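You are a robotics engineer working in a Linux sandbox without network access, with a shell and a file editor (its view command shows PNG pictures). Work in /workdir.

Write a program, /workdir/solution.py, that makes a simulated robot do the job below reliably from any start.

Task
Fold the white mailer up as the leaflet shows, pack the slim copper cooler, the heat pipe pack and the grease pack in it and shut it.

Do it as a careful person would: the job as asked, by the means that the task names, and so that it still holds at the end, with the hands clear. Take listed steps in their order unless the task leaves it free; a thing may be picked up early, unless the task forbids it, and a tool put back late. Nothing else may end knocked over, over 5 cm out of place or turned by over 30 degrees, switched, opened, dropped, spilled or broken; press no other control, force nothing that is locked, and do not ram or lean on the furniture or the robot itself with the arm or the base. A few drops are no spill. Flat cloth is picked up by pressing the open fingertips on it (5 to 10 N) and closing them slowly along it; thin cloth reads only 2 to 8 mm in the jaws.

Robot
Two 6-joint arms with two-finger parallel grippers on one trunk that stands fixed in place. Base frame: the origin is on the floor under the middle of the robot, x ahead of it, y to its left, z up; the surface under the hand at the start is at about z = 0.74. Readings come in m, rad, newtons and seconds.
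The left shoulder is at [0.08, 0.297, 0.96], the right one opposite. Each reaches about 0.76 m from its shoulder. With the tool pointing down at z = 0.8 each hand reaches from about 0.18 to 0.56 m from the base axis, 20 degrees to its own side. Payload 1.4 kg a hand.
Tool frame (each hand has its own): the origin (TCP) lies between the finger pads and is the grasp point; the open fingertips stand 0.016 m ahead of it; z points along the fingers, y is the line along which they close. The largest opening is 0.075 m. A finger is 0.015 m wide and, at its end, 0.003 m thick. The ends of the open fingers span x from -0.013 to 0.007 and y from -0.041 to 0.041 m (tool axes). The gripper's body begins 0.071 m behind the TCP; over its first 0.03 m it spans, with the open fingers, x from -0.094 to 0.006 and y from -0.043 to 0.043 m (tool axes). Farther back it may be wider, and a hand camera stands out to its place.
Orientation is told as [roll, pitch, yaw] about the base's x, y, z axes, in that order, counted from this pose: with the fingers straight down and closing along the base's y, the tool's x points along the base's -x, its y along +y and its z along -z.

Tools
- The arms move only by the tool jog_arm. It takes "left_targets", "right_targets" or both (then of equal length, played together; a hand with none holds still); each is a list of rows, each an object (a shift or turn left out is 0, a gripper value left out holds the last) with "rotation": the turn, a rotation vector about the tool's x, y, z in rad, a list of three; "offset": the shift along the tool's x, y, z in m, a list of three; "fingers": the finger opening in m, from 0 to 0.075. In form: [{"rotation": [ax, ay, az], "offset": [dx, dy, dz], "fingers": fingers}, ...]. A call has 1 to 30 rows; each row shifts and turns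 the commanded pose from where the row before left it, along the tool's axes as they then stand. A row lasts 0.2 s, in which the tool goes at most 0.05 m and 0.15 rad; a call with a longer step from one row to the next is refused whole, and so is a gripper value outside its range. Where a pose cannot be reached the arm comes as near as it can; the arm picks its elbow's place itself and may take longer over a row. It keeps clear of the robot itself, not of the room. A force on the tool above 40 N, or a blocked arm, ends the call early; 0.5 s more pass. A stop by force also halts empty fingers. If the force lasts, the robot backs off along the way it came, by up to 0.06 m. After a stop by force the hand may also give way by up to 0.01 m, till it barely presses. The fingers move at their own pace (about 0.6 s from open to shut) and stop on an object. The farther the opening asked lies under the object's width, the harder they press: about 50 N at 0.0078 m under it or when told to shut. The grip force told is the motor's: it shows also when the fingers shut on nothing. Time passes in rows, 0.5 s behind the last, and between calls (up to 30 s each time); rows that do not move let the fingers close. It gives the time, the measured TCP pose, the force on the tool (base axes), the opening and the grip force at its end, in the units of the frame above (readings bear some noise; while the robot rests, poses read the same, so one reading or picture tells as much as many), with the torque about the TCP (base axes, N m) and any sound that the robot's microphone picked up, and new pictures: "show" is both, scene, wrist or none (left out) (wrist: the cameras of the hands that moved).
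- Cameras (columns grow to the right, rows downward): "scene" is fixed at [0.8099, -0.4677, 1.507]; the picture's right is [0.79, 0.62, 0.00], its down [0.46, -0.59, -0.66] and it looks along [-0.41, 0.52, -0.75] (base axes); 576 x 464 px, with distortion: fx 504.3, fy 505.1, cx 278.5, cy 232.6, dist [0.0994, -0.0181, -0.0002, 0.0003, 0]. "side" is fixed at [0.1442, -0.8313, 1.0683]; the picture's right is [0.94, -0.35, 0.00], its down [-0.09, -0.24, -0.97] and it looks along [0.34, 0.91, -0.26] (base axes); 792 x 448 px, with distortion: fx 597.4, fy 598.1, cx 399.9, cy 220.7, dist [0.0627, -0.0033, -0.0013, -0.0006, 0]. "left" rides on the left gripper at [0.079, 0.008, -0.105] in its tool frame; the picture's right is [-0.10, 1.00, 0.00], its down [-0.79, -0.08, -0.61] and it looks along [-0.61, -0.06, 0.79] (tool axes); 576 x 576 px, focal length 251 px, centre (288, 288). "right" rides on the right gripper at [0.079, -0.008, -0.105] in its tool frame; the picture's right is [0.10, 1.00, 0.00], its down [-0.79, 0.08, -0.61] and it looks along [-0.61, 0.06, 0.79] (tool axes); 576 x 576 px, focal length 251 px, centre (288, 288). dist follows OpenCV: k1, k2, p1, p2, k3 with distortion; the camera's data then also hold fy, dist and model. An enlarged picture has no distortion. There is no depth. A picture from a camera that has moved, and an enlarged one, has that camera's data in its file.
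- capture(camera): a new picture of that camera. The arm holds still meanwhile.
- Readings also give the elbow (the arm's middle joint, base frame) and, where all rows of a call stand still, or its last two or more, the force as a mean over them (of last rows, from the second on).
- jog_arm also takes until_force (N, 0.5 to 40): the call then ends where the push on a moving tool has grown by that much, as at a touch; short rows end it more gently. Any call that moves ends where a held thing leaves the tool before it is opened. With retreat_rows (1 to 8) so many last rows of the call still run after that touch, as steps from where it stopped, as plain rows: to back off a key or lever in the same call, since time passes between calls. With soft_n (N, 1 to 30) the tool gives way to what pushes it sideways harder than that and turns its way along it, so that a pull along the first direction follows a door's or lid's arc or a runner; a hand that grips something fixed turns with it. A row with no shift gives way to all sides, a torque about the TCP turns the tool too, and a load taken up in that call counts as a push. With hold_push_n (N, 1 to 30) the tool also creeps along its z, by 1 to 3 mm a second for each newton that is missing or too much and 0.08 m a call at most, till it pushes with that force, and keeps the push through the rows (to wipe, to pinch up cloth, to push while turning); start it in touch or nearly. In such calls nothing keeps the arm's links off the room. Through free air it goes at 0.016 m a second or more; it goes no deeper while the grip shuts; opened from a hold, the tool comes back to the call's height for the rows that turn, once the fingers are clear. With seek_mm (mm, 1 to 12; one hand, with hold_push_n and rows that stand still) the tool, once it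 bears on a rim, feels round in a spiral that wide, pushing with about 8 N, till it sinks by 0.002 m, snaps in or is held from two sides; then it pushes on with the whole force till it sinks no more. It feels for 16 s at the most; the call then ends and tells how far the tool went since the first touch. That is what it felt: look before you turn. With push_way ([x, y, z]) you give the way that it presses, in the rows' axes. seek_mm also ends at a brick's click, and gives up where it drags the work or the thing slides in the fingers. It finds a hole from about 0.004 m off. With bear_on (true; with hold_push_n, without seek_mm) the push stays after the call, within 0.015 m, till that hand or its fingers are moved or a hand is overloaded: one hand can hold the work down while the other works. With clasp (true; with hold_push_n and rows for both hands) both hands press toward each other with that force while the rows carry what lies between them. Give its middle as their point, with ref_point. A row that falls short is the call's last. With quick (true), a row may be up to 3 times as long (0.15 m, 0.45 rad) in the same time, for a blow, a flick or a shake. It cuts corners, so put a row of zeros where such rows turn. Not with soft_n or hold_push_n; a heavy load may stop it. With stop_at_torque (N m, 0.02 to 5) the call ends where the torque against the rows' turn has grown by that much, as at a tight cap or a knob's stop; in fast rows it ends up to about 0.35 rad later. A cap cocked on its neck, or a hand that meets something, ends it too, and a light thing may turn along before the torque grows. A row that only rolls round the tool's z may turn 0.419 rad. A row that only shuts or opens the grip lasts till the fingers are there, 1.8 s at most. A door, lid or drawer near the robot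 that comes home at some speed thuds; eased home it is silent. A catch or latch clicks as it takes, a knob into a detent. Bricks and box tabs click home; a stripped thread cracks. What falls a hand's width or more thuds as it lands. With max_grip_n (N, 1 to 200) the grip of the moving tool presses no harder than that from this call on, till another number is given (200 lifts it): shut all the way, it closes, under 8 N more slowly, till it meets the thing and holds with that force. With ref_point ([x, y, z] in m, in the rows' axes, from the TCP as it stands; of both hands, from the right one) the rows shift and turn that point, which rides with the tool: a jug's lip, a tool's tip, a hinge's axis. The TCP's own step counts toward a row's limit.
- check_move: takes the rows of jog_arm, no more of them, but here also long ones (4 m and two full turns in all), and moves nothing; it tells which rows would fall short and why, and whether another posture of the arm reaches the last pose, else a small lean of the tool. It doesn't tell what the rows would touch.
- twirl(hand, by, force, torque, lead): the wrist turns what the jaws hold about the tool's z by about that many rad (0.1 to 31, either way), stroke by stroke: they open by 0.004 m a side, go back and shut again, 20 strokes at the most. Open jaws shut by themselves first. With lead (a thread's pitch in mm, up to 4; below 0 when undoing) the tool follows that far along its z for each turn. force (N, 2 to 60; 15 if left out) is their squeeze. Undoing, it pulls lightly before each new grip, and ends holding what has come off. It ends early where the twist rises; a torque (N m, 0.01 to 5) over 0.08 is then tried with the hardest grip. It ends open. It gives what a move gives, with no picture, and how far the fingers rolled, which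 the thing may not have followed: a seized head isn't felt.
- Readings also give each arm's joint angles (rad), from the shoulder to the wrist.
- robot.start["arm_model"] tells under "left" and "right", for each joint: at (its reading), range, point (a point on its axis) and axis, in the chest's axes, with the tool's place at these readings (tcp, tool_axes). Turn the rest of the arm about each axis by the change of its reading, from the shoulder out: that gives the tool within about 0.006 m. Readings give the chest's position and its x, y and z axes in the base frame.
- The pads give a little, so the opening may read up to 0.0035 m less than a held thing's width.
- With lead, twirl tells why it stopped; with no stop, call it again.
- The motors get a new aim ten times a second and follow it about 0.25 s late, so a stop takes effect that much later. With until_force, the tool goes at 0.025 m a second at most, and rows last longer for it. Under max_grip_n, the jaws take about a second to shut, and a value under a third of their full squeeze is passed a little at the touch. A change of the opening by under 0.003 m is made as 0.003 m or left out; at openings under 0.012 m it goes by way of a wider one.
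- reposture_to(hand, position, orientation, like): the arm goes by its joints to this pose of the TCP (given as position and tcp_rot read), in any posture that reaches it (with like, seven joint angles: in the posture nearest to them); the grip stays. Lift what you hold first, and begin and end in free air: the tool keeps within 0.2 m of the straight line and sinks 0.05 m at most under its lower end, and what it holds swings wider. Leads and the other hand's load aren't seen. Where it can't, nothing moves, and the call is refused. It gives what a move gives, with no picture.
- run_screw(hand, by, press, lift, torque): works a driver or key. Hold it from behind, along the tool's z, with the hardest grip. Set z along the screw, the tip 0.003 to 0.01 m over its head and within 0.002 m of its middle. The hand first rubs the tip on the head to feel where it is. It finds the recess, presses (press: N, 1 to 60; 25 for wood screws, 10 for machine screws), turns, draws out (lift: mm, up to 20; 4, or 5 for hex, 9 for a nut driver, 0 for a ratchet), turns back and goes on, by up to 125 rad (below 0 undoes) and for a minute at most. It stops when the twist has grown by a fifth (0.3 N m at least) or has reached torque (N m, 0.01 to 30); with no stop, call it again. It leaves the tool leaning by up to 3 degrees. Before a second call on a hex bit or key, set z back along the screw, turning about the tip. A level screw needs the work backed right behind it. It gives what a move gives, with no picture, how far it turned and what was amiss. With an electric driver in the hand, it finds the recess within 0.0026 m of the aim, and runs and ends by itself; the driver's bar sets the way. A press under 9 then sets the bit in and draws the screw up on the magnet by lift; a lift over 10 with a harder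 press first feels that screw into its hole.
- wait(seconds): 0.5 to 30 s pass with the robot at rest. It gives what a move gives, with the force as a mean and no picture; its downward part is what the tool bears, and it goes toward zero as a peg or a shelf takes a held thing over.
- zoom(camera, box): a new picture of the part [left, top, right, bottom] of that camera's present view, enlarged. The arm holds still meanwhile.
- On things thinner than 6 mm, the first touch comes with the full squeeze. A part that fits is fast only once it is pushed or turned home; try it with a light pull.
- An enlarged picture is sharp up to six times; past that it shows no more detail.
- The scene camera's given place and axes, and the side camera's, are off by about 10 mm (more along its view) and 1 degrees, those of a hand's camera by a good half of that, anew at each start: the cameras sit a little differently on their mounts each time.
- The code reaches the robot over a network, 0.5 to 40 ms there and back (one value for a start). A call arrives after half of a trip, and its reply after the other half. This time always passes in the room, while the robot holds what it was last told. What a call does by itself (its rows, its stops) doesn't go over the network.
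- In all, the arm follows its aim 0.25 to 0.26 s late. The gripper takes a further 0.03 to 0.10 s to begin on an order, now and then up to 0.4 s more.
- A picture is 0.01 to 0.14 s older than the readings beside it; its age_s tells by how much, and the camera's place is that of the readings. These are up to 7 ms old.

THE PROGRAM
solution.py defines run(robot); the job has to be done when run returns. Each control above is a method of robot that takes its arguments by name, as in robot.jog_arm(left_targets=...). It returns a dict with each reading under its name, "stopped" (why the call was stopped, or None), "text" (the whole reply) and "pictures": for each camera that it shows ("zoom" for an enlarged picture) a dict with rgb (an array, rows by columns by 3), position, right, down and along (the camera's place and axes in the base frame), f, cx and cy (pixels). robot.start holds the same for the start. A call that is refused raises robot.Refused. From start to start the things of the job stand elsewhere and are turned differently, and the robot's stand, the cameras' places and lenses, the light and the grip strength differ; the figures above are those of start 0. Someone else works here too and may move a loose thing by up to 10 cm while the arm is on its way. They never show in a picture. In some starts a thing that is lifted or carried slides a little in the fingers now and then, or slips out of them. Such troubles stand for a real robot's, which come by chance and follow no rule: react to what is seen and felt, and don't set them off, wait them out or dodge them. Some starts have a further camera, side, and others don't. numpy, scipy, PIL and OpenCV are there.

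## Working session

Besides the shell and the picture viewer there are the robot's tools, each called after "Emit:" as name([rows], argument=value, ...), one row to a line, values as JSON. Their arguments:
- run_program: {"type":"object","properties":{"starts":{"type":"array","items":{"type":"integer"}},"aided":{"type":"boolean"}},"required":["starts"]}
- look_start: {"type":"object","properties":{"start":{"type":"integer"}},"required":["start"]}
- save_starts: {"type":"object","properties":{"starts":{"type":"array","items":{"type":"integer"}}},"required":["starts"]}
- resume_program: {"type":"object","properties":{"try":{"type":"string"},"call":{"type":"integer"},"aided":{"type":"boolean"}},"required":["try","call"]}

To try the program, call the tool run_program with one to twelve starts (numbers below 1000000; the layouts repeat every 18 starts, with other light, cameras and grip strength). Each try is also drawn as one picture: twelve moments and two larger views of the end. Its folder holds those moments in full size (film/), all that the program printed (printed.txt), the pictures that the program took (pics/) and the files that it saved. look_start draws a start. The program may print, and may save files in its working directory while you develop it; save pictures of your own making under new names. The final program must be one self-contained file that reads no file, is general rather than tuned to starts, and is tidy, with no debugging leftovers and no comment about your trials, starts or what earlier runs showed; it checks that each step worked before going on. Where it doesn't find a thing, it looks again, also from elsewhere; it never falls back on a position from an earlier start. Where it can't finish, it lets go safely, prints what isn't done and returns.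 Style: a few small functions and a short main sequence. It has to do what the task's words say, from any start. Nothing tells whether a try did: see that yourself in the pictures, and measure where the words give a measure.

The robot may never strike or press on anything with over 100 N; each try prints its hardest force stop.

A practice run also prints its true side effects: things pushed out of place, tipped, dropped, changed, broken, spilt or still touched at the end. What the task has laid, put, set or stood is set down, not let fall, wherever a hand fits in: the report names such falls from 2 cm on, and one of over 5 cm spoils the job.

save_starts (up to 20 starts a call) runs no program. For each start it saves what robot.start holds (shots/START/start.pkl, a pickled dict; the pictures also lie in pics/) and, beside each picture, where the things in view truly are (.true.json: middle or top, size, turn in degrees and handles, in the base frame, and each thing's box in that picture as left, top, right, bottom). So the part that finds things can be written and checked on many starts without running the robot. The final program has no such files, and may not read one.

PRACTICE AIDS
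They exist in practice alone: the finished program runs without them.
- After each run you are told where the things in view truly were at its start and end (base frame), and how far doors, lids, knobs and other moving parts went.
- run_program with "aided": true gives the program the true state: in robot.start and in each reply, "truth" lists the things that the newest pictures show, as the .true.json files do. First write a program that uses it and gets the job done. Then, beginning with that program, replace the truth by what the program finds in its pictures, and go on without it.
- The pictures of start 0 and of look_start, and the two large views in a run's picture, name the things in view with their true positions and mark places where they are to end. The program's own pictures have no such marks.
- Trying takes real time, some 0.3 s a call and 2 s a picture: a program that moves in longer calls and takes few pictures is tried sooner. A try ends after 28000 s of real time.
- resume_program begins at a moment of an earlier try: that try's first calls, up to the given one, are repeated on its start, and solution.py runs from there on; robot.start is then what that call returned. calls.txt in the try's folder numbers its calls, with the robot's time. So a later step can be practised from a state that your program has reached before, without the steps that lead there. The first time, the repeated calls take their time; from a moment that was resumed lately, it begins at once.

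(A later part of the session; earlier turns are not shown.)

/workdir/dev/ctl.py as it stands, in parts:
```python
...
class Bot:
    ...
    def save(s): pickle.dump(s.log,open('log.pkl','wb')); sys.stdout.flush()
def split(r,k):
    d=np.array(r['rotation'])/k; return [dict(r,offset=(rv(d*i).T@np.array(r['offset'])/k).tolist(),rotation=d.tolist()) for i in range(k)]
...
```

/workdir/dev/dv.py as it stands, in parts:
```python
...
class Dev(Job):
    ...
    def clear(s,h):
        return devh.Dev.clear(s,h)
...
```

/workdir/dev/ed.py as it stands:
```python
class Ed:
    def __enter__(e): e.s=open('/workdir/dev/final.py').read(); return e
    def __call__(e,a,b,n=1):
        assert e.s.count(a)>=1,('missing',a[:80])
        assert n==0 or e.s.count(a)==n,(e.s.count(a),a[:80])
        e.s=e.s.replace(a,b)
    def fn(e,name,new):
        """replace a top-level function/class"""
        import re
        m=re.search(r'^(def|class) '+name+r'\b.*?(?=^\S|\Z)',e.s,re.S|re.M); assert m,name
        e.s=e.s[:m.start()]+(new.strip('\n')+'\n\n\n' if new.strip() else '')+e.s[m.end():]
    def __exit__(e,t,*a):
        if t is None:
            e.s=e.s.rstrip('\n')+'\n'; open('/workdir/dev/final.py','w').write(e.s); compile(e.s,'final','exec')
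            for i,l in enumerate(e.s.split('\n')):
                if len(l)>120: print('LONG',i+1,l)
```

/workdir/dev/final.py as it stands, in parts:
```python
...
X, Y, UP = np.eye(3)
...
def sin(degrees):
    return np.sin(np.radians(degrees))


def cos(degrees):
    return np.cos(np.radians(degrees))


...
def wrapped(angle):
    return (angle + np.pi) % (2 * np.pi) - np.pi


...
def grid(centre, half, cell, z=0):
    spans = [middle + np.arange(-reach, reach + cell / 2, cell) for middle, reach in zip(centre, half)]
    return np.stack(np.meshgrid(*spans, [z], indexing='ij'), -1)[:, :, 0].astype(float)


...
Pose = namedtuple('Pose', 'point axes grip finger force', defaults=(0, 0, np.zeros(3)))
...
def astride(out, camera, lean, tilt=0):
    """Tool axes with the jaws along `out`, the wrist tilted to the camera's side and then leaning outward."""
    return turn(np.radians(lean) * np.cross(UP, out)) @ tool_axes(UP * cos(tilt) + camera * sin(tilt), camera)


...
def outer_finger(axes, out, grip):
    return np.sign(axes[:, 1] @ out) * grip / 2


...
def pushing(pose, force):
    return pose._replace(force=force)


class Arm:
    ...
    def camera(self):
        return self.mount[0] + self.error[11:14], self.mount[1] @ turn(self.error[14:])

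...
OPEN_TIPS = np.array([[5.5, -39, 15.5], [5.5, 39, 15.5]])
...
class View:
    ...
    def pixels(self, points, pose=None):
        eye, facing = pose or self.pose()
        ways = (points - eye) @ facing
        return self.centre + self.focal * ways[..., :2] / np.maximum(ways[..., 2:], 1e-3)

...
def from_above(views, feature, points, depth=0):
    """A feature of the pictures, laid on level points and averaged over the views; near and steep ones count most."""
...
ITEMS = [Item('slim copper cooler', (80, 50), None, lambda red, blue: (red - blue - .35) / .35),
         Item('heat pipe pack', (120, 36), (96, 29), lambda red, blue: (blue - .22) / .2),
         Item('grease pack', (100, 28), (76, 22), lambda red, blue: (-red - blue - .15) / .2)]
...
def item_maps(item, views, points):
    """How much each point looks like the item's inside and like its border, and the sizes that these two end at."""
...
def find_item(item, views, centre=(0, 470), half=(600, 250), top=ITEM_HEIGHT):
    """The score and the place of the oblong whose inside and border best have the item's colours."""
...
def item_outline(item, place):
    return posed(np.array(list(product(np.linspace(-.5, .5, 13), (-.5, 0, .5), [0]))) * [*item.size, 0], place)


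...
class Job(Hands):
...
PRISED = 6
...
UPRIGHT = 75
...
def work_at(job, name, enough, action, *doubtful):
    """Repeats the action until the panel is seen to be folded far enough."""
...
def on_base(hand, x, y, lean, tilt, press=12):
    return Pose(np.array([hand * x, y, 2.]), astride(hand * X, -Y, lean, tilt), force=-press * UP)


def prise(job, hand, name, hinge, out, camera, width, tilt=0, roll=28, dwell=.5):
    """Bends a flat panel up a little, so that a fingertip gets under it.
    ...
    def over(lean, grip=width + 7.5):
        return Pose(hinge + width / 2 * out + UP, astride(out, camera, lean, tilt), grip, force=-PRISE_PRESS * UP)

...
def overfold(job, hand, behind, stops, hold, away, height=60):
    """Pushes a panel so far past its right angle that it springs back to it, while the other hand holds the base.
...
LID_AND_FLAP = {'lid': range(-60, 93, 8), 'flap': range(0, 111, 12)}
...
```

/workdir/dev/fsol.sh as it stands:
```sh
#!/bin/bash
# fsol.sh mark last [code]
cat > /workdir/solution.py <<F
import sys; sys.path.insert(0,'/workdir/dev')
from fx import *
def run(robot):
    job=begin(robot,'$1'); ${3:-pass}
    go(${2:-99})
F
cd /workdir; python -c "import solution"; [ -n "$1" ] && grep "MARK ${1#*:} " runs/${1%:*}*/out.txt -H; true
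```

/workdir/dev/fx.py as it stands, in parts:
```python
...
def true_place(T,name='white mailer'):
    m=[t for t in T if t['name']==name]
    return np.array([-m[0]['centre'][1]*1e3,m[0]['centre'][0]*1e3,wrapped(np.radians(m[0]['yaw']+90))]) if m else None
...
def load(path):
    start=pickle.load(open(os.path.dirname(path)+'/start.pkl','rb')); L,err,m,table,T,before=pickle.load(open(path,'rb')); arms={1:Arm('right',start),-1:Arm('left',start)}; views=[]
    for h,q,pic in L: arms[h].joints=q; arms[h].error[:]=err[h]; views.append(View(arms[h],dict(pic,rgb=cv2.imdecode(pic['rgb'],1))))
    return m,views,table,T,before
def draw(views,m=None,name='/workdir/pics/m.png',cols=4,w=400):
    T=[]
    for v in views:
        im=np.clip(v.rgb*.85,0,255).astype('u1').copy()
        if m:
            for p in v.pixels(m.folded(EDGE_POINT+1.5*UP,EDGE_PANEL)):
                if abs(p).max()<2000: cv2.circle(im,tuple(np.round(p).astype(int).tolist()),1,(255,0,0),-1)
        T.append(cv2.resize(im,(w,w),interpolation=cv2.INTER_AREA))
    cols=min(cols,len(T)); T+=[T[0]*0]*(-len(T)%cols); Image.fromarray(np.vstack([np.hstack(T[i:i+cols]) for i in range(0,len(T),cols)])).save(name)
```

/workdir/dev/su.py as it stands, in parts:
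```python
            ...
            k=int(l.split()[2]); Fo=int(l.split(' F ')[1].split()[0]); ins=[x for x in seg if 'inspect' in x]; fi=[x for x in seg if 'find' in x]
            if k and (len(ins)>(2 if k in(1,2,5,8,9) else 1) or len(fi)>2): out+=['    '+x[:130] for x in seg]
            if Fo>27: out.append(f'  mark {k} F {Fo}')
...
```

```bash
cd /workdir; for r in 048 049 050 051 053 054; do echo == $r; grep "t[+-]=" runs/${r}_start4/out.txt | cut -c1-210 | head -14; done; grep -n "def roll" -A32 dev/steps.py | head -80
```

```text
== 048
  >> e02 be-=91 i+=22 o+=17 t+=8 | ([0.361, 0.015, 0.742], -89.0, 0)
  >> e03 i+=24 o+=48 t+=10 | ([0.363, 0.015, 0.741], -88.0, 0)
  >> e04 fe+=89 i+=22 o+=87 t+=8 | ([0.363, 0.015, 0.741], -88.0, 0)
  >> e05 fe+=90 i+=33 o+=90 t+=23 | ([0.363, 0.015, 0.741], -88.0, 0)
  >> e06 F=79 fe+=92 i+=50 t+=49 | ([0.363, 0.015, 0.741], -88.0, 0)
  >> e07 i+=59 o+=89 t+=69 | ([0.362, 0.016, 0.741], -89.0, 0)
  >> e08 fe+=89 i+=87 t+=66 | ([0.362, 0.017, 0.741], -89.0, 0)
  >> e09 fe+=90 i+=114 o+=90 t+=62 | ([0.363, 0.016, 0.741], -88.0, 0)
  >> e11 be-=93 fe+=86 i+=68 o+=59 t+=37 | ([0.36, 0.015, 0.743], -90.0, 1)
== 049
  >> e02 be-=91 i+=23 o+=17 t+=9 | ([0.362, 0.015, 0.742], -89.0, 0)
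  >> e03 i+=24 o+=48 t+=10 | ([0.363, 0.014, 0.742], -88.0, 0)
  >> e04 fe+=89 i+=22 o+=87 t+=8 | ([0.363, 0.014, 0.741], -88.0, 0)
  >> e05 fe+=90 i+=33 o+=90 t+=24 | ([0.363, 0.014, 0.741], -88.0, 0)
  >> e06 F=79 fe+=92 i+=47 t+=51 | ([0.363, 0.015, 0.741], -88.0, 0)
  >> e07 fe+=95 i+=55 t+=70 | ([0.363, 0.016, 0.741], -88.0, 0)
  >> e08 fe+=89 i+=87 o+=89 t+=66 | ([0.362, 0.017, 0.741], -89.0, 0)
  >> e09 i+=109 t+=62 | ([0.363, 0.017, 0.741], -89.0, 0)
== 050
  >> e01 i+=110 o+=90 t+=62 | ([0.362, 0.017, 0.741], -89.0, 0)
  >> e07 t+=63 | ([0.363, 0.018, 0.741], -88.0, 0)
  >> e08 F=82 i+=105 t+=55 | ([0.365, 0.016, 0.741], -88.0, 0)
== 051
  >> e01 fe+=90 i+=33 o+=90 t+=24 | ([0.363, 0.015, 0.741], -88.0, 0)
  >> e02 be+=92 be-=91 fe+=89 i+=34 o+=87 t+=70 | ([0.363, 0.016, 0.741], -88.0, 0)
  >> e03 fe+=94 i+=52 o+=90 t+=71 | ([0.363, 0.016, 0.741], -88.0, 0)
  >> e04 fe+=94 i+=72 o+=90 t+=68 | ([0.363, 0.016, 0.741], -88.0, 0)
  >> e06 be+=91 fe+=89 i+=86 o+=89 t+=66 | ([0.363, 0.017, 0.741], -89.0, 0)
  >> e09 be-=92 i+=113 t+=67 | ([0.363, 0.018, 0.742], -89.0, 0)
  >> e10 i+=108 t+=60 | ([0.363, 0.017, 0.742], -89.0, 0)
== 053
  >> e12 fe+=90 i+=33 o+=90 t+=26 | ([0.366, 0.009, 0.741], -88.0, 0)
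  >> e13 be+=92 i+=35 t+=62 | ([0.366, 0.011, 0.741], -88.0, 0)
  >> e14 i+=36 o+=89 t+=88 | ([0.366, 0.011, 0.741], -89.0, 0)
  >> e15 be+=89 be-=91 i+=48 t+=93 | ([0.366, 0.011, 0.741], -89.0, 0)
  >> e16 i+=46 t+=94 | ([0.366, 0.011, 0.741], -89.0, 0)
  >> e17 fe+=93 i+=51 o+=90 t+=97 | ([0.366, 0.011, 0.741], -89.0, 0)
  >> e19 fe+=91 t+=98 | ([0.366, 0.011, 0.742], -89.0, 0)
== 054
  >> e01 fe+=90 i+=33 o+=90 t+=26 | ([0.366, 0.009, 0.741], -88.0, 0)
  >> e02 be+=92 i+=35 o+=89 t+=63 | ([0.366, 0.011, 0.741], -89.0, 0)
  >> e03 be-=91 fe+=91 i+=41 o+=90 t+=92 | ([0.366, 0.011, 0.741], -89.0, 0)
  >> e04 fe+=90 i+=55 t+=95 | ([0.366, 0.011, 0.741], -89.0, 0)
  >> e05 be+=91 i+=64 t+=96 | ([0.366, 0.011, 0.741], -89.0, 0)
  >> e06 be+=90 be-=92 i+=111 t+=69 | ([0.366, 0.013, 0.741], -89.0, 0)
  >> e08 B=86 i+=105 o+=90 t+=70 | ([0.366, 0.012, 0.741], -89.0, 0)
95:def rolling(h,x,z,lean,grip,fx=0,fz=0):
96-    R=hand(h*X,-Y,lean,np.interp(z,[5,60],[12,24]) if x>150 else 24)
97-    return Pose(np.array([h*x,-8,z]),R,grip,-outer(R,h*X,grip),np.array([h*fx,0,fz]))
98-def side_roll(b,h):
99-    V=np.array([h*120,0,60]); A=b.mailer
100-    def up(a):
101-        r=np.interp(a,[0,20,60,100],[135,131,126,121])
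102-        return rolling(h,93.3+r*cos(a),3.5+r*sin(a),np.interp(a,[0,40],[50,44]),round(np.interp(a,[55,95],[0,70])),-0.9*sin(a),0.9*cos(a))
103-    def over(a):
104-        r=np.interp(a,[40,90],[52,29]); lean=np.interp(a,[20,90,130],[44,40,28]); f=115/r; x=93.3-r*sin(a)-1.5*cos(a)
105-        return rolling(h,x,69.5+r*cos(a)+1.5*sin(a),lean,round(np.interp(a,[40,80],[70,35]) if a<80 else max(28,(94.8-x)/cos(lean))),-f*cos(min(a,90)),-f*sin(a))
106-    def down(a):
107-        lean=np.interp(a,[48,60,70],[28,14,2]); r=np.interp(a,[48,66],[23,62]); x=86.4-r*cos(a)-1.5*sin(a)
108-        return rolling(h,x,68.7-r*sin(a)+1.5*cos(a),lean,round((94.8-x)/cos(lean)),0,-110/r*cos(a))
109-    start=rolling(h,250,3.5,50,0)
110-    b.swing({h:[raised(start,70)]}); b.move({h:[raised(start,10)]},settle=1); b.move({h:[start]},8); b.peek(h,(228,190,348,310)); b.move({h:[rolling(h,228,3.5,50,0)]},8); b.peek(h,(228,190,348,310)); b.spy()
111-    A['outer',h]=90; U=[up(a) for a in np.linspace(0,98,16)[1:]]; b.move({h:U[:2]},14); b.peek(h,(228,190,348,310)); b.spy(); b.move({h:U[2:]},14); b.spy()
112-    A['top',h]=90; b.move({h:[over(a) for a in np.linspace(8,130,13)[1:]]},10); b.spy()
113-    A['inner',h]=70; b.move({h:[down(a) for a in np.linspace(48,70,9)[1:]]},10); b.spy()
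114-    seat(b,h)
115-def on_side(h,z,grip,press=0): return rolling(h,89.9,z,0,grip,0,-press)._replace(finger=0)
116-def seat(b,h):
117-    V=np.array([h*90,0,50]); b.mailer['inner',h]=90
118-    b.move({h:[on_side(h,10,0)]*3},6); b.spy()
119-    b.move({h:[on_side(h,10,0)]*3},6,max_grip_n=6)
120-    b.move({h:[on_side(h,6,0,12)]*2},6); b.spy()
121-    b.move({h:[on_side(h,10,0)]+[on_side(h,10,26)]*2+[drawn_back(on_side(h,10,26),85)]},max_grip_n=200)
122-    p=Pose(np.array([h*87,-20,72]),hand(h*X,-Y,0,20),0)
123-    b.move({h:[raised(p,85)]*3},settle=1)
124-    b.move({h:[p,p._replace(force=-17*UP)]},6); b.move({h:[p,raised(p,90)]}); b.spy()
125-def take_side(b,h):
126-    b.move({h:[drawn_back(on_side(h,25,28),62)]},settle=1); b.move({h:[on_side(h,25,28)]},12)
127-    b.move({h:[on_side(h,25,0)]*3+[on_side(h,25,0,7)]})
```

```bash
cd /workdir; for d in runs/096* runs/103*; do echo -n "$d: "; awk '/MARK 4 /{f=1} /MARK 9 /{f=0} f' $d/out.txt | grep -o " F=[0-9]*/[0-9]*\| B=[0-9]*/[0-9]*\|MARK [0-9]*\|SOUND" | tr '\n' ' ' | sed 's/MARK /|/g'; echo; done; grep " F=" runs/108_start14/out.txt | cut -c1-120|head -4; grep -B1 -A1 "MARK 7" runs/103_start14/out.txt | cut -c1-200
```

```text
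runs/096_start11: |4  F=16/15  F=92/92 |5  F=86/86 |6 |7  B=85/83 SOUND |8 SOUND 
runs/096_start12: 
runs/096_start3: |4  F=12/12  F=92/92 |5  F=84/86 |6 |7  B=86/84 SOUND |8  F=88/89 SOUND 
runs/096_start4: |4  F=4/4  F=88/87 |5  F=83/82 |6 |7  B=85/85 SOUND |8  F=88/87 SOUND 
runs/096_start7: |4  F=6/6  F=16/15  F=92/92 |5  F=85/85 |6 |7  B=85/83 SOUND |8  F=88/88 SOUND 
runs/096_start9: |4  F=15/15  F=91/91 |5  F=85/85 |6 |7  B=84/82 SOUND |8  F=88/87 SOUND 
runs/103_start10: |4  F=5/3  F=20/19 
runs/103_start12: |4 
runs/103_start13: |4  F=5/4  F=19/18  F=92/92 |5  F=85/85 |6 |7  B=85/83 SOUND |8  F=88/87 SOUND 
runs/103_start14: |4  F=3/2  F=16/15  F=92/92 |5  F=85/85 |6  F=74/74 |7  B=85/84  F=83/83  F=92/83  F=89/83 
runs/103_start17: |4  F=6/6  F=86/86 |5  F=82/82 |6 |7  B=86/84 SOUND |8  F=88/90 SOUND 
runs/103_start5: |4  F=15/15  F=92/93 |5  F=86/85 |6 |7  B=84/82 SOUND |8  F=88/90 SOUND 
  >> e23 F=76 fe+=89 i+=110 t+=46 | [  8. 378.   5.] roll:1399>
  >> e31 F=89 fe+=91 i+=126 o+=12 t+=51 | [ 10. 378.   5.] seat:1377>
  >> e33 F=92 i+=128 o+=10 | [ 10. 378.   5.] seat:1380>
  >> e36 F=60 fe+=61 | [ 14. 384.   8.] seat:1386>
 n15 t=587 inspect at [ 15.4 367.1   0.5] err [-0.6 -1.9 -0.5] F=74/74 fe-=81/85 c=185
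--- MARK 7 call 623 t 587 F 15 cpu 62 (fold the left front ear)
 n16 t=636 inspect at [  7.  377.5   1.9] err [-1.   0.5 -0.1] B=85/84 be-=88/91 c=82
```

```bash
cd /workdir/dev; cat > /tmp/e1.py <<'EOF'
from ed import Ed
with Ed() as e:
    e.fn('fold_front_wall','''
def behind_front(job, angle):
    """The right hand's outer fingertip behind the front wall; it leans no farther than the cross beam allows."""
    room = np.interp(job.mailer.place[1], [340, 360], [0, 1])
    lean = np.interp(angle, [13, 45], [4 + 11 * room, 22 + 6 * room])
    axes = astride(-Y, X, lean, np.interp(angle, [13, 100], [18, 28]))
    if angle < 5:
        reach, z = 69.5, 4.5
    elif angle < 66:
        reach = 67.5 * cos(angle) - 15 * sin(lean) - np.interp(angle, [13, 35], [4, 7])
        z = max(4.5, 1.5 + 67.5 * sin(angle) - 15 * cos(lean))
    else:
        reach, z = 52 * cos(angle + 3), 1.5 + 52 * sin(angle + 3)
    force = (Y * sin(angle) + UP * cos(angle)) * np.interp(angle, [15, 40], [0, 3.5])
    return Pose(np.array([55, -56.5 - reach, z]), axes, 75, outer_finger(axes, -Y, 75), force)


def fold_front_wall(job):
    def action():
        if job.mailer['front'] < PRISED:
            prise(job, 1, 'front', np.array([70, -56.5, 0]), -Y, X, 67.5, roll=30, dwell=4)
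        else:
            stops = [0, 15, 24, 36, 50, 68, 90, 110, 128, 140, 150, 154]
            overfold(job, 1, partial(behind_front, job), stops, on_base(-1, 22, 22, 22, 3, 16), behind_front(job, 62))
            job.mailer['front'], job.mailer['front ear', 1], job.mailer['front ear', -1] = 88, -35, -35

    work_at(job, 'front', UPRIGHT, action)


def right_front_wall(job):
    """Pushes the front wall upright if it leans outward: its ears would stand too high for the sides to roll over."""
    def behind(angle):
        return pushing(behind_front(job, angle), Y * np.interp(angle, [70, 90], [0, 1.5]))

    def action():
        overfold(job, 1, behind, [50, 70, 86, 90], on_base(-1, 35, 0, 12, 3), behind(50), 110)
        job.mailer['front'] = 88

    if job.mailer['front'] < 84:
        work_at(job, 'front', 82, action)
''')
    e("np.linspace(stops[-1] - 10, 95, 5)]","np.linspace(stops[-1] - 10, stops[-1] * .62, 5)]")
    e("""         ('fold the back wall and the right side',""","""         ('set the front wall upright', right_front_wall),
         ('fold the back wall and the right side',""")
    e("""    work_at(job, 'flap', 45, action, LID_AND_FLAP)""","""    work_at(job, 'flap', 45, action, {'lid': ANY_LID, 'flap': range(0, 61, 12)})""")
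    e("""    work_at(job, 'lid', 80, action, LID_AND_FLAP)""","""    work_at(job, 'lid', 80, action, {'lid': ANY_LID, 'flap': range(48, 111, 12)})""")
    e("LID_AND_FLAP = {'lid': range(-60, 93, 8), 'flap': range(0, 111, 12)}","ANY_LID = range(-60, 93, 8)")
EOF
python /tmp/e1.py 2>&1 || PYTHONPATH=. python /tmp/e1.py; ./fsol.sh "103_start14:7" 9 "S.verbose=True; S.spy=['right_front','roll','seat']"
```

```text
Traceback (most recent call last):
  File "/tmp/e1.py", line 1, in <module>
    from ed import Ed
ModuleNotFoundError: No module named 'ed'
runs/103_start14/out.txt:--- MARK 7 call 623 t 587 F 15 cpu 62 (fold the left front ear)
```

Emit:
resume_program(try="103_start14", call=623, aided=true)

```text
start 14: the program ran to its end; ended at 715 s after 148 calls; force stops 0; side effects: none; picture: runs/110_start14/film.png
truly, at the start (base frame, m): white mailer middle [0.329, 0.082, 0.741], turned -99.0 degrees; slim copper cooler middle [0.627, 0.226, 0.748], turned 80.0 degrees; white mailer inside top [0.333, 0.082, 0.743], turned -99.0 degrees; heat pipe pack middle [0.615, -0.246, 0.748], turned 95.0 degrees; grease pack middle [0.481, 0.334, 0.748], turned -166.0 degrees; white mailer right outer wall middle [0.309, -0.044, 0.741], turned to -0.0 degrees (shut 90.0, open 0.0); white mailer right wall top middle [0.304, -0.08, 0.741], turned to 0.0 degrees (shut 90.0, open 0.0); white mailer right front ear middle [0.223, -0.017, 0.741], turned to -0.0 degrees (shut 90.0, open 0.0); white mailer right inner wall middle [0.298, -0.117, 0.741], turned to 0.0 degrees (shut 90.0, open 0.0); white mailer right back ear middle [0.399, -0.045, 0.741], turned to 0.0 degrees (shut 90.0, open 0.0); white mailer front wall middle [0.24, 0.096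, 0.741], turned to 0.0 degrees (shut 90.0, open 0.0); white mailer back wall middle [0.419, 0.068, 0.741], turned to -0.0 degrees (shut 90.0, open 0.0); white mailer right lid wing middle [0.49, -0.051, 0.741], turned to 0.0 degrees (shut 90.0, open 0.0); white mailer lid middle [0.507, 0.055, 0.741], turned to -0.0 degrees (shut 90.0, open 0.0); white mailer left front ear middle [0.259, 0.21, 0.741], turned to -0.0 degrees (shut 90.0, open 0.0); white mailer left outer wall middle [0.349, 0.208, 0.741], turned to -0.0 degrees (shut 90.0, open 0.0)
truly, at the end (base frame, m): white mailer middle [0.378, -0.006, 0.741], turned -88.0 degrees; slim copper cooler middle [0.627, 0.226, 0.748], turned 80.0 degrees; white mailer inside top [0.382, -0.005, 0.743], turned -88.0 degrees; heat pipe pack middle [0.615, -0.246, 0.748], turned 95.0 degrees; grease pack middle [0.481, 0.334, 0.748], turned -166.0 degrees; white mailer left lid wing middle [0.433, 0.104, 0.864], turned to 0.0 degrees (shut 90.0, open 0.0); white mailer right lid wing middle [0.442, -0.111, 0.864], turned to 0.0 degrees (shut 90.0, open 0.0); white mailer right wall top middle [0.381, -0.096, 0.81], turned to 80.7 degrees (shut 90.0, open 0.0); white mailer left inner wall middle [0.37, 0.195, 0.748], turned to 10.1 degrees (shut 90.0, open 0.0); white mailer left wall top middle [0.371, 0.159, 0.742], turned to -0.0 degrees (shut 90.0, open 0.0); white mailer left front ear middle [0.343, 0.087, 0.774], turned to 81.0 degrees (shut 90.0, open 0.0); white mailer right front ear middle [0.35, -0.097, 0.774], turned to 89.5 degrees (shut 90.0, open 0.0); white mailer right outer wall middle [0.381, -0.099, 0.776], turned to 89.7 degrees (shut 90.0, open 0.0); white mailer right inner wall middle [0.381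, -0.092, 0.777], turned to 98.6 degrees (shut 90.0, open 0.0); white mailer left outer wall middle [0.373, 0.122, 0.742], turned to 0.4 degrees (shut 90.0, open 0.0); white mailer left back ear middle [0.407, 0.086, 0.775], turned to 88.1 degrees (shut 90.0, open 0.0)
truly, parts that move: white mailer right outer wall turns from 90 (shut) to 0 (open) degrees: -0 at the start, -0.2 to 90.3 on the way, 89.7 at the end; white mailer right wall top turns from 90 (shut) to 0 (open) degrees: 0 at the start, 0 to 98.8 on the way, 80.7 at the end; white mailer right front ear turns from 90 (shut) to 0 (open) degrees: -0 at the start, -0 to 89.9 on the way, 89.5 at the end; white mailer right inner wall turns from 90 (shut) to 0 (open) degrees: 0 at the start, 0 to 107 on the way, 98.6 at the end; white mailer right back ear turns from 90 (shut) to 0 (open) degrees: 0 at the start, 0 to 92.7 on the way, 89.5 at the end; white mailer front wall turns from 90 (shut) to 0 (open) degrees: 0 at the start, 0 to 92.4 on the way, 91 at the end; white mailer back wall turns from 90 (shut) to 0 (open) degrees: -0 at the start, -0 to 88.5 on the way, 88.2 at the end; white mailer right lid wing turns from 90 (shut) to 0 (open) degrees: 0 at the start, 0 to 0 on the way, 0 at the end
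```

```bash
cd /workdir; grep -v "^     [LR]" runs/110_start14/out.txt | grep -v "e[0-9]*  |" | cut -c1-170; grep "overfold\|roll:\|seat:" runs/110_start14/out.txt | grep "^     R" | cut -c1-140
```

```text
  >> e03 F=76 | [ 16. 369.   1.] overfold:1220>
  >> e04 F=91 | [ 16. 369.   1.] overfold:1220>
 n08 t=619 inspect at [ 15.3 367.7   0.5] err [-0.7 -1.3 -0.5]  c=171
--- MARK 8 call 659 t 619 F 17 cpu 5 (set the front wall upright)
 n09 t=667 inspect at [  7.9 376.    2.6] err [-1.1 -1.  -0.4] B=88/89 be-=87/91 c=92
  >> e12 i+=20 o+=86 t+=8 | [  9. 377.   3.] roll:1411>
  >> e13 fe+=90 i+=38 o+=90 t+=88 | [  6. 378.   3.] roll:1413>
  >> e14 i+=61 t+=99 | [  6. 378.   3.] roll:1414>
  >> e15 be+=90 i+=107 t+=73 | [  5. 378.   2.] seat:1392>
   SOUND click, click <fold_side:1449 work_at:1157 action:1443 seat:1395>
  >> e17 i+=100 t+=81 | [  6. 377.   2.] seat:1395>
 n22 t=714 inspect at [  4.8 375.9   1.9] err [-1.2 -2.1 -0.1] i+=99/90 t+=81/90 c=85
--- MARK 9 call 771 t 714 F 22 cpu 10 (fold the back wall and the right side)
DONE
     R [ 55. -86.  48.] e [ 1.9 -0.  -0.3] F [1. 0. 3.] w 74.5 M [-140.  -80.  110.] rot [-0.2 -0.1 -0.3] overfold:1217>
     R [ 55. -86.  40.] e [ 4.9 -1.3 -0.9] F [-0.  0.  4.] w 74.5 M [-120. -110.   60.] rot [-0.4 -0.3 -0.5] overfold:1218>
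     R [ 55. -72.  51.] e [2.8 0.4 1.9] F [-1. -2. -6.] w 74.5 M [ 160.   90. -160.] rot [-0.  -0.  -0.1] overfold:1220>
     R [ 55. -57.  53.] e [ 4.4  0.2 -0.1] F [ 3. -7.  2.] w 74.5 M [-100. -110. -120.] rot [-0.1 -0.5 -0.4] overfold:1220>
     R [ 55. -54.  53.] e [ 2.2 -1.9 -0.8] F [ 3. -7.  0.] w 74.5 M [ -90. -100. -110.] rot [-0.8 -0.1  0.1] overfold:1220>
     R [ 55. -86.  40.] e [ 6.7 -1.6 -1.4] F [2. 1. 6.] w 74.5 M [-140. -100.  140.] rot [-0.7 -0.5 -0.3] overfold:1223>
     R [ 55. -86. 110.] e [4.4 1.5 3.1] F [ 0. -0. -5.] w 74.5 M [ 80. 130.  10.] rot [ 0.   0.3 -0.5] overfold:1224>
     R [250.  -8.  10.] e [3.4 2.9 0.4] F [-1. -2.  4.] w 0.0 M [-100.  -40.   30.] rot [ 0.7 -0.2 -0.5] roll:1409>
     R [228.  -8.   4.] e [ 3.5 -2.3  1.2] F [ 5.  5. -4.] w 0.0 M [-80. -90.  50.] rot [-0.6  0.3 -0.3] roll:1410>
     R [ 76.  -8. 124.] e [ 3.9 -2.9  0.9] F [3. 1. 6.] w 70.2 M [-110.   30.  160.] rot [-1.   0.3  0.1] roll:1411>
     R [72. -8. 52.] e [-2.   1.7  9. ] F [ 1. -2. -0.] w 27.0 M [ 50. 230. -40.] rot [0.7 1.7 0.4] roll:1413>
     R [64. -8. 11.] e [-1.3  6.   6.5] F [ 6. -5.  2.] w 28.8 M [ 90. 170. 120.] rot [ 1.1  1.3 -0.6] roll:1414>
     R [90. -8. 10.] e [-1.   5.4  6. ] F [-3.  3. -3.] w 8.6 M [-210. -300. -210.] rot [ 0.7  1.  -0.3] seat:1392>
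     R [90. -8. 10.] e [-1.   5.4  6. ] F [-2.  3. -2.] w 9.4 M [-110.  -10. -160.] rot [ 0.7  1.  -0.3] seat:1393>
     R [90. -8.  6.] e [-0.6  1.4 -3.7] F [-3.  1. 13.] w 9.4 M [ -10. -120. -120.] rot [-0.1  1.1  0.3] seat:1395>
     R [ 90. -43.  88.] e [2.7 1.1 1.8] F [ 2.  1. -5.] w 25.6 M [ 40. 140. 130.] rot [-0.3  0.2 -0.2] seat:1397>
     R [ 87 -20  85] e [3.1 0.7 0.1] F [ 5. -7.  0.] w 0.0 M [-80.   0.  90.] rot [-0.1 -0.3 -0.3] seat:1399>
     R [ 87 -20  72] e [ 8.1 -8.8 -6.3] F [-2. -0. 22.] w 0.0 M [-100. -140.  -50.] rot [-2.2 -1.3  0.2] seat:1401>
     R [ 87 -20  90] e [2.9 3.  6. ] F [ 0. -2. -5.] w 0.0 M [ 80. 170. -20.] rot [ 0.4  0.1 -0.1] seat:1402>
```

```bash
cd /workdir/dev; grep -h "find slim" ../runs/103_start5/out.txt | cut -c1-110 | head -20; ls ../runs/103_start5/*find.pkl | head -3; cat > /tmp/c1.py <<'EOF'
from fx import *
fs=sorted(glob.glob('/workdir/runs/103_start5/n*_find.pkl'))
T=[]
for f in fs[:3]:
    m,views,table,Tr,b=load(f); p=true_place(Tr[::-1],ITEMS[0].name); v=views[-1]
    im=np.clip(v.rgb,0,255).astype('u1').copy()
    for q in v.pixels(item_outline(ITEMS[0],p)+16*UP): cv2.circle(im,tuple(np.round(q).astype(int).tolist()),1,(255,0,0),-1)
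    pts=grid(p[:2],(100,100),1,16); ins,_,_=item_maps(ITEMS[0],[v],pts)
    T.append(np.vstack([cv2.resize(im[:420],(500,365)),cv2.resize(np.repeat((ins.T[::-1]*255).clip(0,255).astype('u1')[...,None],3,2),(500,500))[70:430]]))
Image.fromarray(np.hstack(T)).save('/workdir/pics/m.png')
EOF
PYTHONPATH=. python /tmp/c1.py
```

```text
   find slim c v8 s=0.94 [-377.   442.5  118.5] err [-1.  -5.5 -0.5]
   find slim c v8 s=0.93 [-377.5  443.   118.5] err [-1.5 -5.  -0.5]
   find slim c v1 s=0.38 [-376.5  420.5   -4.5] err [ -0.5 -27.5  56.5]
   find slim c v1 s=0.43 [-375.   435.   118.5] err [  1.  -13.   -0.5]
   find slim c v1 s=0.32 [-373.   412.5    9. ] err [  3.  -35.5  70. ]
   find slim c v1 s=0.49 [-375.5  437.5  120. ] err [  0.5 -10.5   1. ]
   find slim c v1 s=0.26 [-380.   417.5  164. ] err [ -4.  -30.5  45. ]
   find slim c v1 s=0.33 [-377.   441.5  118.5] err [-1.  -6.5 -0.5]
   find slim c v1 s=0.37 [-379.5  423.5  165.5] err [ -3.5 -24.5  46.5]
   find slim c v1 s=0.38 [-377.5  441.5  120. ] err [-1.5 -6.5  1. ]
   find slim c v1 s=0.32 [-377.  420.  167.] err [ -1. -28.  48.]
   find slim c v1 s=0.31 [-378.5  442.5  120. ] err [-2.5 -5.5  1. ]
../runs/103_start5/n20_find.pkl
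../runs/103_start5/n21_find.pkl
../runs/103_start5/n22_find.pklTraceback (most recent call last):
  File "/tmp/c1.py", line 1, in <module>
    from fx import *
  File "/workdir/dev/fx.py", line 3, in <module>
    import numpy as np, cv2
ModuleNotFoundError: No module named 'cv2'
```

View /workdir/pics/m.png

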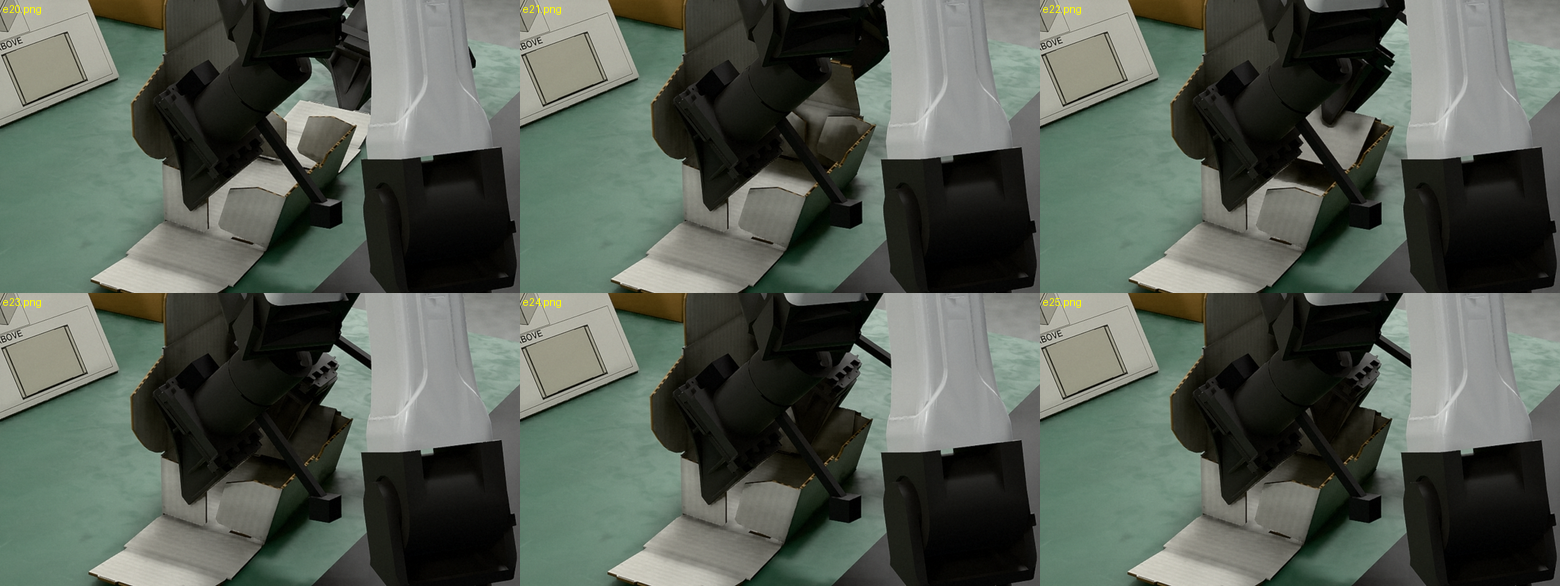

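```bash
cd /workdir/dev; python - < /tmp/c1.py && echo ok
```

```text
ok
```

View /workdir/pics/m.png

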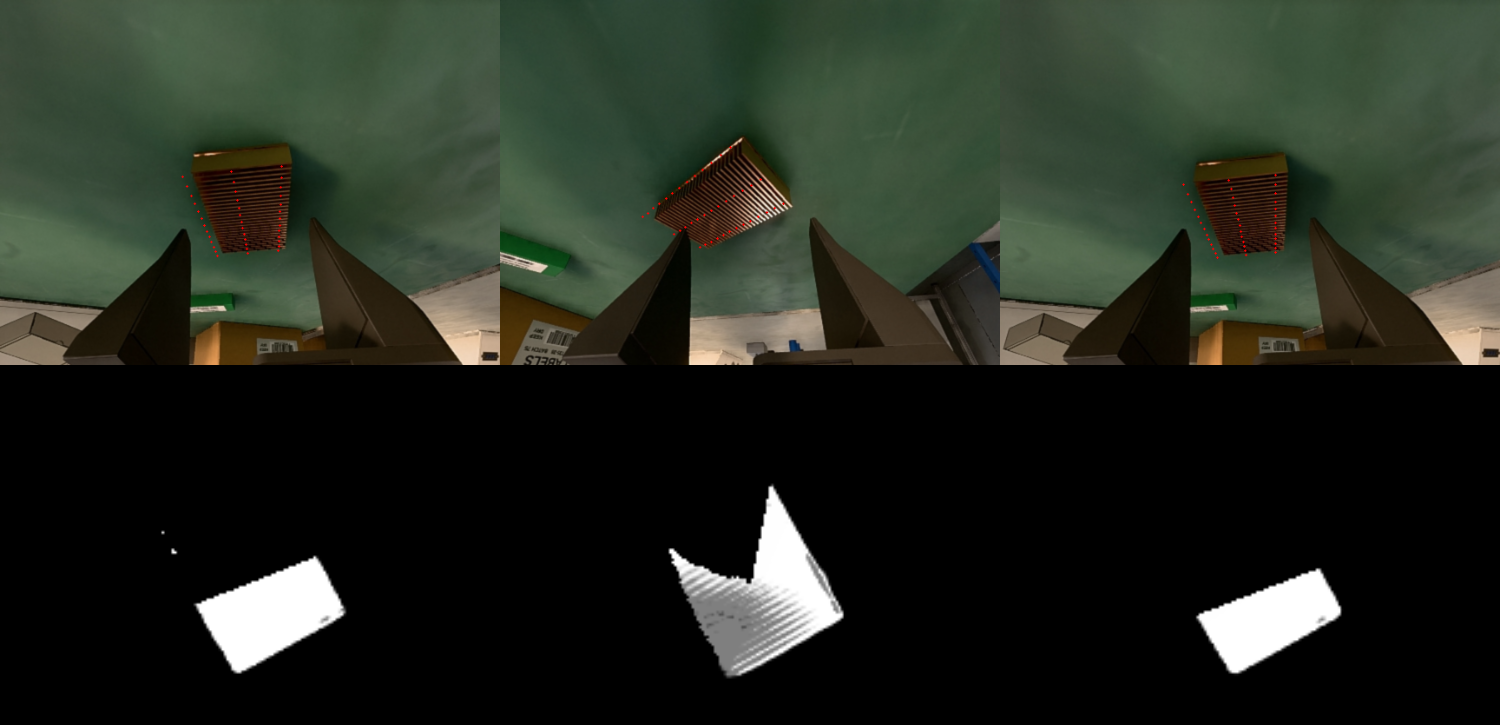

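```bash
cd /workdir/dev; python - <<'EOF'
from ed import Ed
with Ed() as e:
    e("""        self.clear[:235], self.clear[400:] = 1, 0
""","""        left, right = self.pixels(OPEN_TIPS * [1, arm.width / 75, 1], arm.camera())[:, 0].astype(int)
        self.clear[:235], self.clear[:370, left + 12:right - 12], self.clear[400:] = 1, 1, 0
""")
EOF
cat > /tmp/c2.py <<'EOF'
from fx import *
import re
for d in sorted(glob.glob('/workdir/runs/096*')+glob.glob('/workdir/runs/103*')):
    L=[l for l in open(d+'/out.txt') if 'find' in l and ' v1 ' in l]; fs=sorted(glob.glob(d+'/n*_find.pkl'))
    for l,f in zip(L,fs):
        it=[i for i in ITEMS if i.name[:6] in l][0]
        m,views,table,Tr,b=load(f); p=true_place(Tr[::-1],it.name); v=views[-1]
        if it is not ITEMS[0]: continue
        s,r=find_item(it,[v],p[:2],(110,110)); print(d[-10:],re.sub(r'\s+',' ',l.split('v1')[1].split('[')[0]+l.split('err')[1]),'->',round(s,2),np.r_[(r-p)[:2],28.65*wrapped(2*(r[2]-p[2]))])
EOF
python - < /tmp/c2.py; grep -h " v1 " ../runs/096*/out.txt ../runs/103*/out.txt | grep -v slim | awk '{print $2,$(NF-7),$(NF-6),$(NF-5),$(NF-4),$(NF-3),$(NF-2),$(NF-1),$NF}' | head -0; grep -h " v1 " ../runs/096*/out.txt ../runs/103*/out.txt | grep -v slim | sed 's/\[[^]]*\] err/err/' | tr -s ' ' | tr '\n' ';'
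```

```text
96_start11  s=0.92 [-4. 3. -0.5]  -> 0.92 [-4.   3.  -0.5]
96_start12  s=0.70 [-2. 7. 0.]  -> 0.79 [-2.5  6.5  1.5]
096_start3  s=0.58 [0. 4. 0.]  -> 0.73 [1.  4.5 0. ]
096_start4  s=0.85 [ 3.5 -12. -1.5]  -> 0.85 [  3.5 -12.   -1.5]
096_start4  s=0.54 [ 2.5 -15. -1. ]  -> 0.87 [  3.  -13.5  -0. ]
096_start7  s=0.88 [1. 4. 0.5]  -> 0.88 [1.  5.5 0.5]
096_start7  s=0.56 [ 1.5 4. -1. ]  -> 0.84 [0.5 5.5 0.5]
096_start7  s=0.45 [ 2. 2. -1.]  -> 0.88 [1. 3. 0.]
096_start9  s=0.61 [ 0.5 7. -0.5]  -> 0.62 [ 0.5  7.  -0.5]
03_start12  s=0.74 [-2. 6. 0.]  -> 0.81 [-2.5  6.5  1.5]
03_start13  s=0.76 [-5. -3.5 0.5]  -> 0.8 [-6.  -5.   0.5]
03_start17  s=0.93 [ 3.5 -8. -0.5]  -> 0.93 [ 3.  -7.5 -0.5]
03_start17  s=0.71 [ 2. -5.5 -1.5]  -> 0.82 [ 0.  -5.   1.5]
103_start5  s=0.38 [ -0.5 -27.5 56.5]  -> 0.88 [-3.  -4.5 -0.5]
103_start5  s=0.43 [ 1. -13. -0.5]  -> 0.66 [-4.  -6.5  2.5]
103_start5  s=0.32 [ 3. -35.5 70. ]  -> 0.88 [-5.  -5.  -0.5]
103_start5  s=0.49 [ 0.5 -10.5 1. ]  -> 0.48 [  2. -13.   1.]
103_start5  s=0.26 [ -4. -30.5 45. ]  -> 0.94 [-4.  -7.5 -0.5]
103_start5  s=0.33 [-1. -6.5 -0.5]  -> 0.78 [-3.5 -7.5  1. ]
103_start5  s=0.37 [ -3.5 -24.5 46.5]  -> 0.87 [-3.  -3.5 -0.5]
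103_start5  s=0.38 [-1.5 -6.5 1. ]  -> 0.8 [-3. -7.  1.]
103_start5  s=0.32 [ -1. -28. 48.]  -> 0.89 [-3.  -5.  -0.5]
103_start5  s=0.31 [-2.5 -5.5 1. ]  -> 0.74 [-5. -6.  1.]
 find heat p v1 s=0.83 err [-3.5 5. -0.5]; find heat p v1 s=0.75 err [-4.5 7.5 0. ]; find grease v1 s=0.67 err [-5.5 4. -1. ]; find grease v1 s=0.48 err [-2.5 1.5 0.5]; find heat p v1 s=0.58 err [-7.5 6.5 0.5]; find heat p v1 s=0.73 err [-4. 5.5 0. ]; find grease v1 s=0.64 err [ 0. 3.5 -1. ]; find heat p v1 s=0.78 err [ 0. -11.5 0.5]; find heat p v1 s=0.76 err [ -0.5 -14. 0. ]; find grease v1 s=0.69 err [ 0. -5.5 0. ]; find grease v1 s=0.45 err [-0.5 -2.5 0. ]; find grease v1 s=0.66 err [ 2.5 5. -1. ]; find heat p v1 s=0.76 err [ 0.5 8. -0.5]; find grease v1 s=0.44 err [ 1.5 6. -1.5]; find heat p v1 s=0.73 err [ 0.5 4.5 -0.5]; find heat p v1 s=0.77 err [2.5 5. 0. ]; find grease v1 s=0.58 err [1.5 6. 0. ]; find grease v1 s=0.62 err [-1. 1. -0.]; find grease v1 s=0.31 err [-7.5 -0.5 -1. ]; find grease v1 s=0.39 err [-4. -0.5 0.5]; find grease v1 s=0.39 err [-3.5 0. 0.5]; find heat p v1 s=0.79 err [-4. 1. 0.5]; find grease v1 s=0.70 err [-1.5 -3. 0.5]; find heat p v1 s=0.77 err [ 0. -8. 0.5]; find grease v1 s=0.65 err [ 3. -5. 0.];
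```

```bash
cd /workdir/dev; sed -i 's/if it is not ITEMS\[0\]: continue/if it is not ITEMS[2]: continue/' /tmp/c2.py; python - < /tmp/c2.py; cat > /tmp/c1.py <<'EOF'
from fx import *
T=[]
for d,k in(('103_start13',0),('103_start13',1),('096_start7',0)):
    d='/workdir/runs/'+d; L=[l for l in open(d+'/out.txt') if 'find' in l and ' v1 ' in l]; f=[f for l,f in zip(L,sorted(glob.glob(d+'/n*_find.pkl'))) if 'grease' in l][k]
    m,views,table,Tr,b=load(f); p=true_place(Tr[::-1],ITEMS[2].name); v=views[-1]
    im=np.clip(v.rgb,0,255).astype('u1').copy()
    pts=grid(p[:2],(80,80),1,16); ins,bor,_=item_maps(ITEMS[2],[v],pts)
    T.append(np.vstack([cv2.resize(im[100:340,140:440],(400,320)),cv2.resize((np.stack([ins,bor,0*bor],2).transpose(1,0,2)[::-1]*255).clip(0,255).astype('u1'),(400,400))[40:360]]))
Image.fromarray(np.hstack(T)).save('/workdir/pics/m.png')
EOF
python - < /tmp/c1.py
```

```text
96_start11  s=0.67 [-5.5 4. -1. ]  -> 0.78 [-6.   4.5  0.5]
096_start3  s=0.48 [-2.5 1.5 0.5]  -> 0.49 [-2.5  2.   2. ]
096_start3  s=0.64 [ 0. 3.5 -1. ]  -> 0.74 [0.5 3.  0.5]
096_start4  s=0.69 [ 0. -5.5 0. ]  -> 0.71 [-0.5 -5.   0. ]
096_start4  s=0.45 [-0.5 -2.5 0. ]  -> 0.59 [-0.5 -1.5  0. ]
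096_start7  s=0.66 [ 2.5 5. -1. ]  -> 0.75 [2.  5.5 0.5]
096_start7  s=0.44 [ 1.5 6. -1.5]  -> 0.74 [2.  6.5 0. ]
096_start9  s=0.58 [1.5 6. 0. ]  -> 0.75 [1.  5.5 0. ]
03_start10  s=0.62 [-1. 1. -0.]  -> 0.7 [-0.5  1.  -0. ]
03_start13  s=0.31 [-7.5 -0.5 -1. ]  -> 0.32 [-7.  -0.5 -1. ]
03_start13  s=0.39 [-4. -0.5 0.5]  -> 0.39 [-4.  -0.5  0.5]
03_start13  s=0.39 [-3.5 0. 0.5]  -> 0.39 [-5.  -0.5  0.5]
03_start13  s=0.70 [-1.5 -3. 0.5]  -> 0.72 [-2.5 -3.  -1. ]
03_start17  s=0.65 [ 3. -5. 0.]  -> 0.7 [ 2. -6.  0.]
```

View /workdir/pics/m.png

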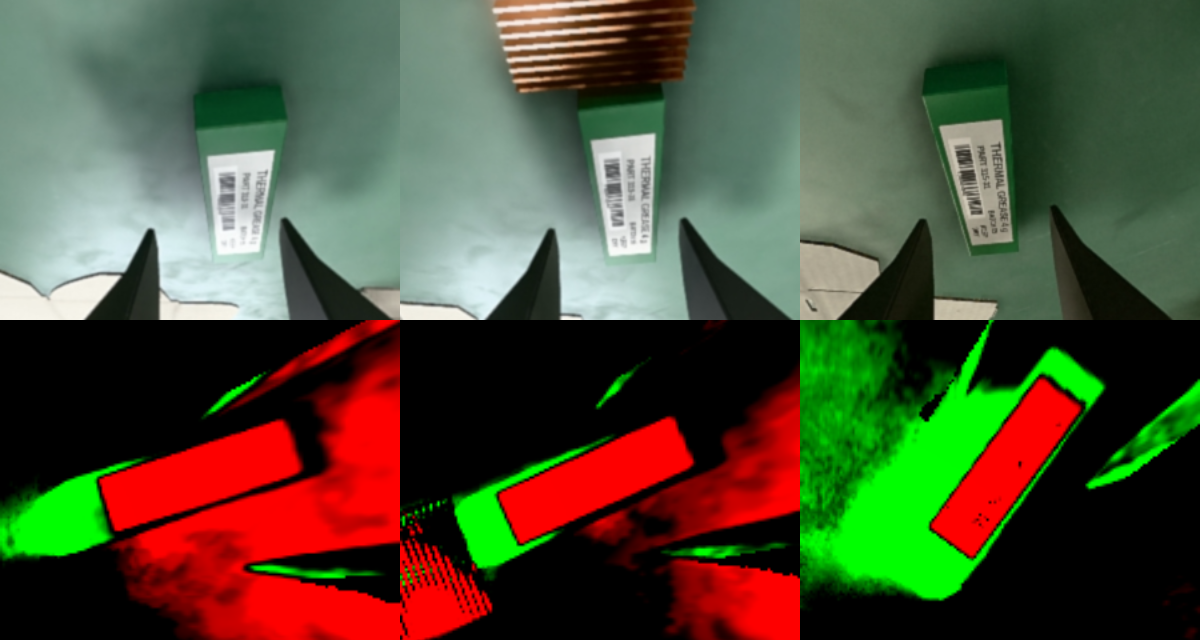

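```bash
cd /workdir/dev; python - <<'EOF'
from ed import Ed
with Ed() as e:
    e("return label, from_above(views, tint, points), (item.label, item.size)","return label, .7 * from_above(views, tint, points) + .3 * (1 - label), (item.label, item.size)")
EOF
cat > /tmp/c3.py <<'EOF'
from fx import *
for d in sorted(glob.glob('/workdir/runs/096*')+glob.glob('/workdir/runs/103*')):
    f=sorted(glob.glob(d+'/n*_survey.pkl'))[0]; m,views,table,Tr,b=load(f); out=''
    for it in ITEMS:
        p=true_place(Tr[::-1],it.name); s,r=find_item(it,views[:8]); out+=f' | {s:.2f} {np.r_[(r-p)[:2],28.65*wrapped(2*(r[2]-p[2]))].round()}'
    print(d[-10:],out)
EOF
python - < /tmp/c2.py | awk -F'->' '{printf "%s;", $2}' | tr -s ' '; echo; python - < /tmp/c3.py; ./fsol.sh "" 99 "pass"
```

```text
 0.83 [-6. 4.5 0.5]; 0.61 [-1.5 3. 0.5]; 0.78 [0.5 3. 0.5]; 0.76 [-0.5 -5. 0. ]; 0.65 [-0.5 -1.5 0. ]; 0.8 [2. 5.5 0.5]; 0.78 [2. 6.5 0. ]; 0.79 [2. 6.5 0. ]; 0.77 [-0.5 1. -0. ]; 0.45 [-2.5 1. -1. ]; 0.54 [-3. -0.5 0.5]; 0.53 [-3. -0.5 0.5]; 0.78 [-1.5 -2.5 0.5]; 0.76 [ 2. -5. 0.];
96_start11  | 0.83 [-4.  0.  1.] | 0.75 [-3.  4. -1.] | 0.72 [-5.  2. -1.]
96_start12  | 0.85 [-2.  6.  2.] | 0.70 [-6. 10.  1.] | 0.49 [-4.  5.  2.]
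096_start3  | 0.76 [-2.  3. -1.] | 0.62 [-1.  0.  0.] | 0.63 [-2.  2.  1.]
096_start4  | 0.86 [ -0. -13.  -1.] | 0.72 [  1. -14.   1.] | 0.48 [ -2. -15.   0.]
096_start7  | 0.86 [1. 6. 2.] | 0.82 [ 0.  5. -1.] | 0.66 [0. 6. 1.]
096_start9  | 0.91 [ 3.  6. -1.] | 0.74 [ 2.  5. -1.] | 0.66 [ 2.  3. -1.]
03_start10  | 0.85 [-1.  5.  1.] | 0.70 [-2.  2.  0.] | 0.60 [-1.  4. -0.]
03_start12  | 0.84 [-3.  6.  2.] | 0.70 [-6. 10.  1.] | 0.49 [-4.  5.  2.]
03_start13  | 0.75 [-2. -2.  1.] | 0.61 [-4. -4.  1.] | 0.45 [-3. -6.  1.]
03_start14  | 0.84 [-2. -1. -2.] | 0.62 [ 0. -2.  1.] | 0.65 [-2.  0. -1.]
03_start17  | 0.88 [-0. -8. -1.] | 0.78 [  0. -11.   0.] | 0.56 [ 1. -8. -1.]
103_start5  | 0.91 [-2. -5. -1.] | 0.76 [-2. -2.  1.] | 0.54 [-2. -6.  2.]
```

```bash
cd /workdir/dev; ./fsol.sh "" 99 "S.verbose=True"; sed -i 's/(2 if k in(1,2,5,8,9) else 1)/(2 if k in(1,2,5,9,10) else 1)/; s/MARK 15/MARK 16/' su.py
```

```text
(no output)
```

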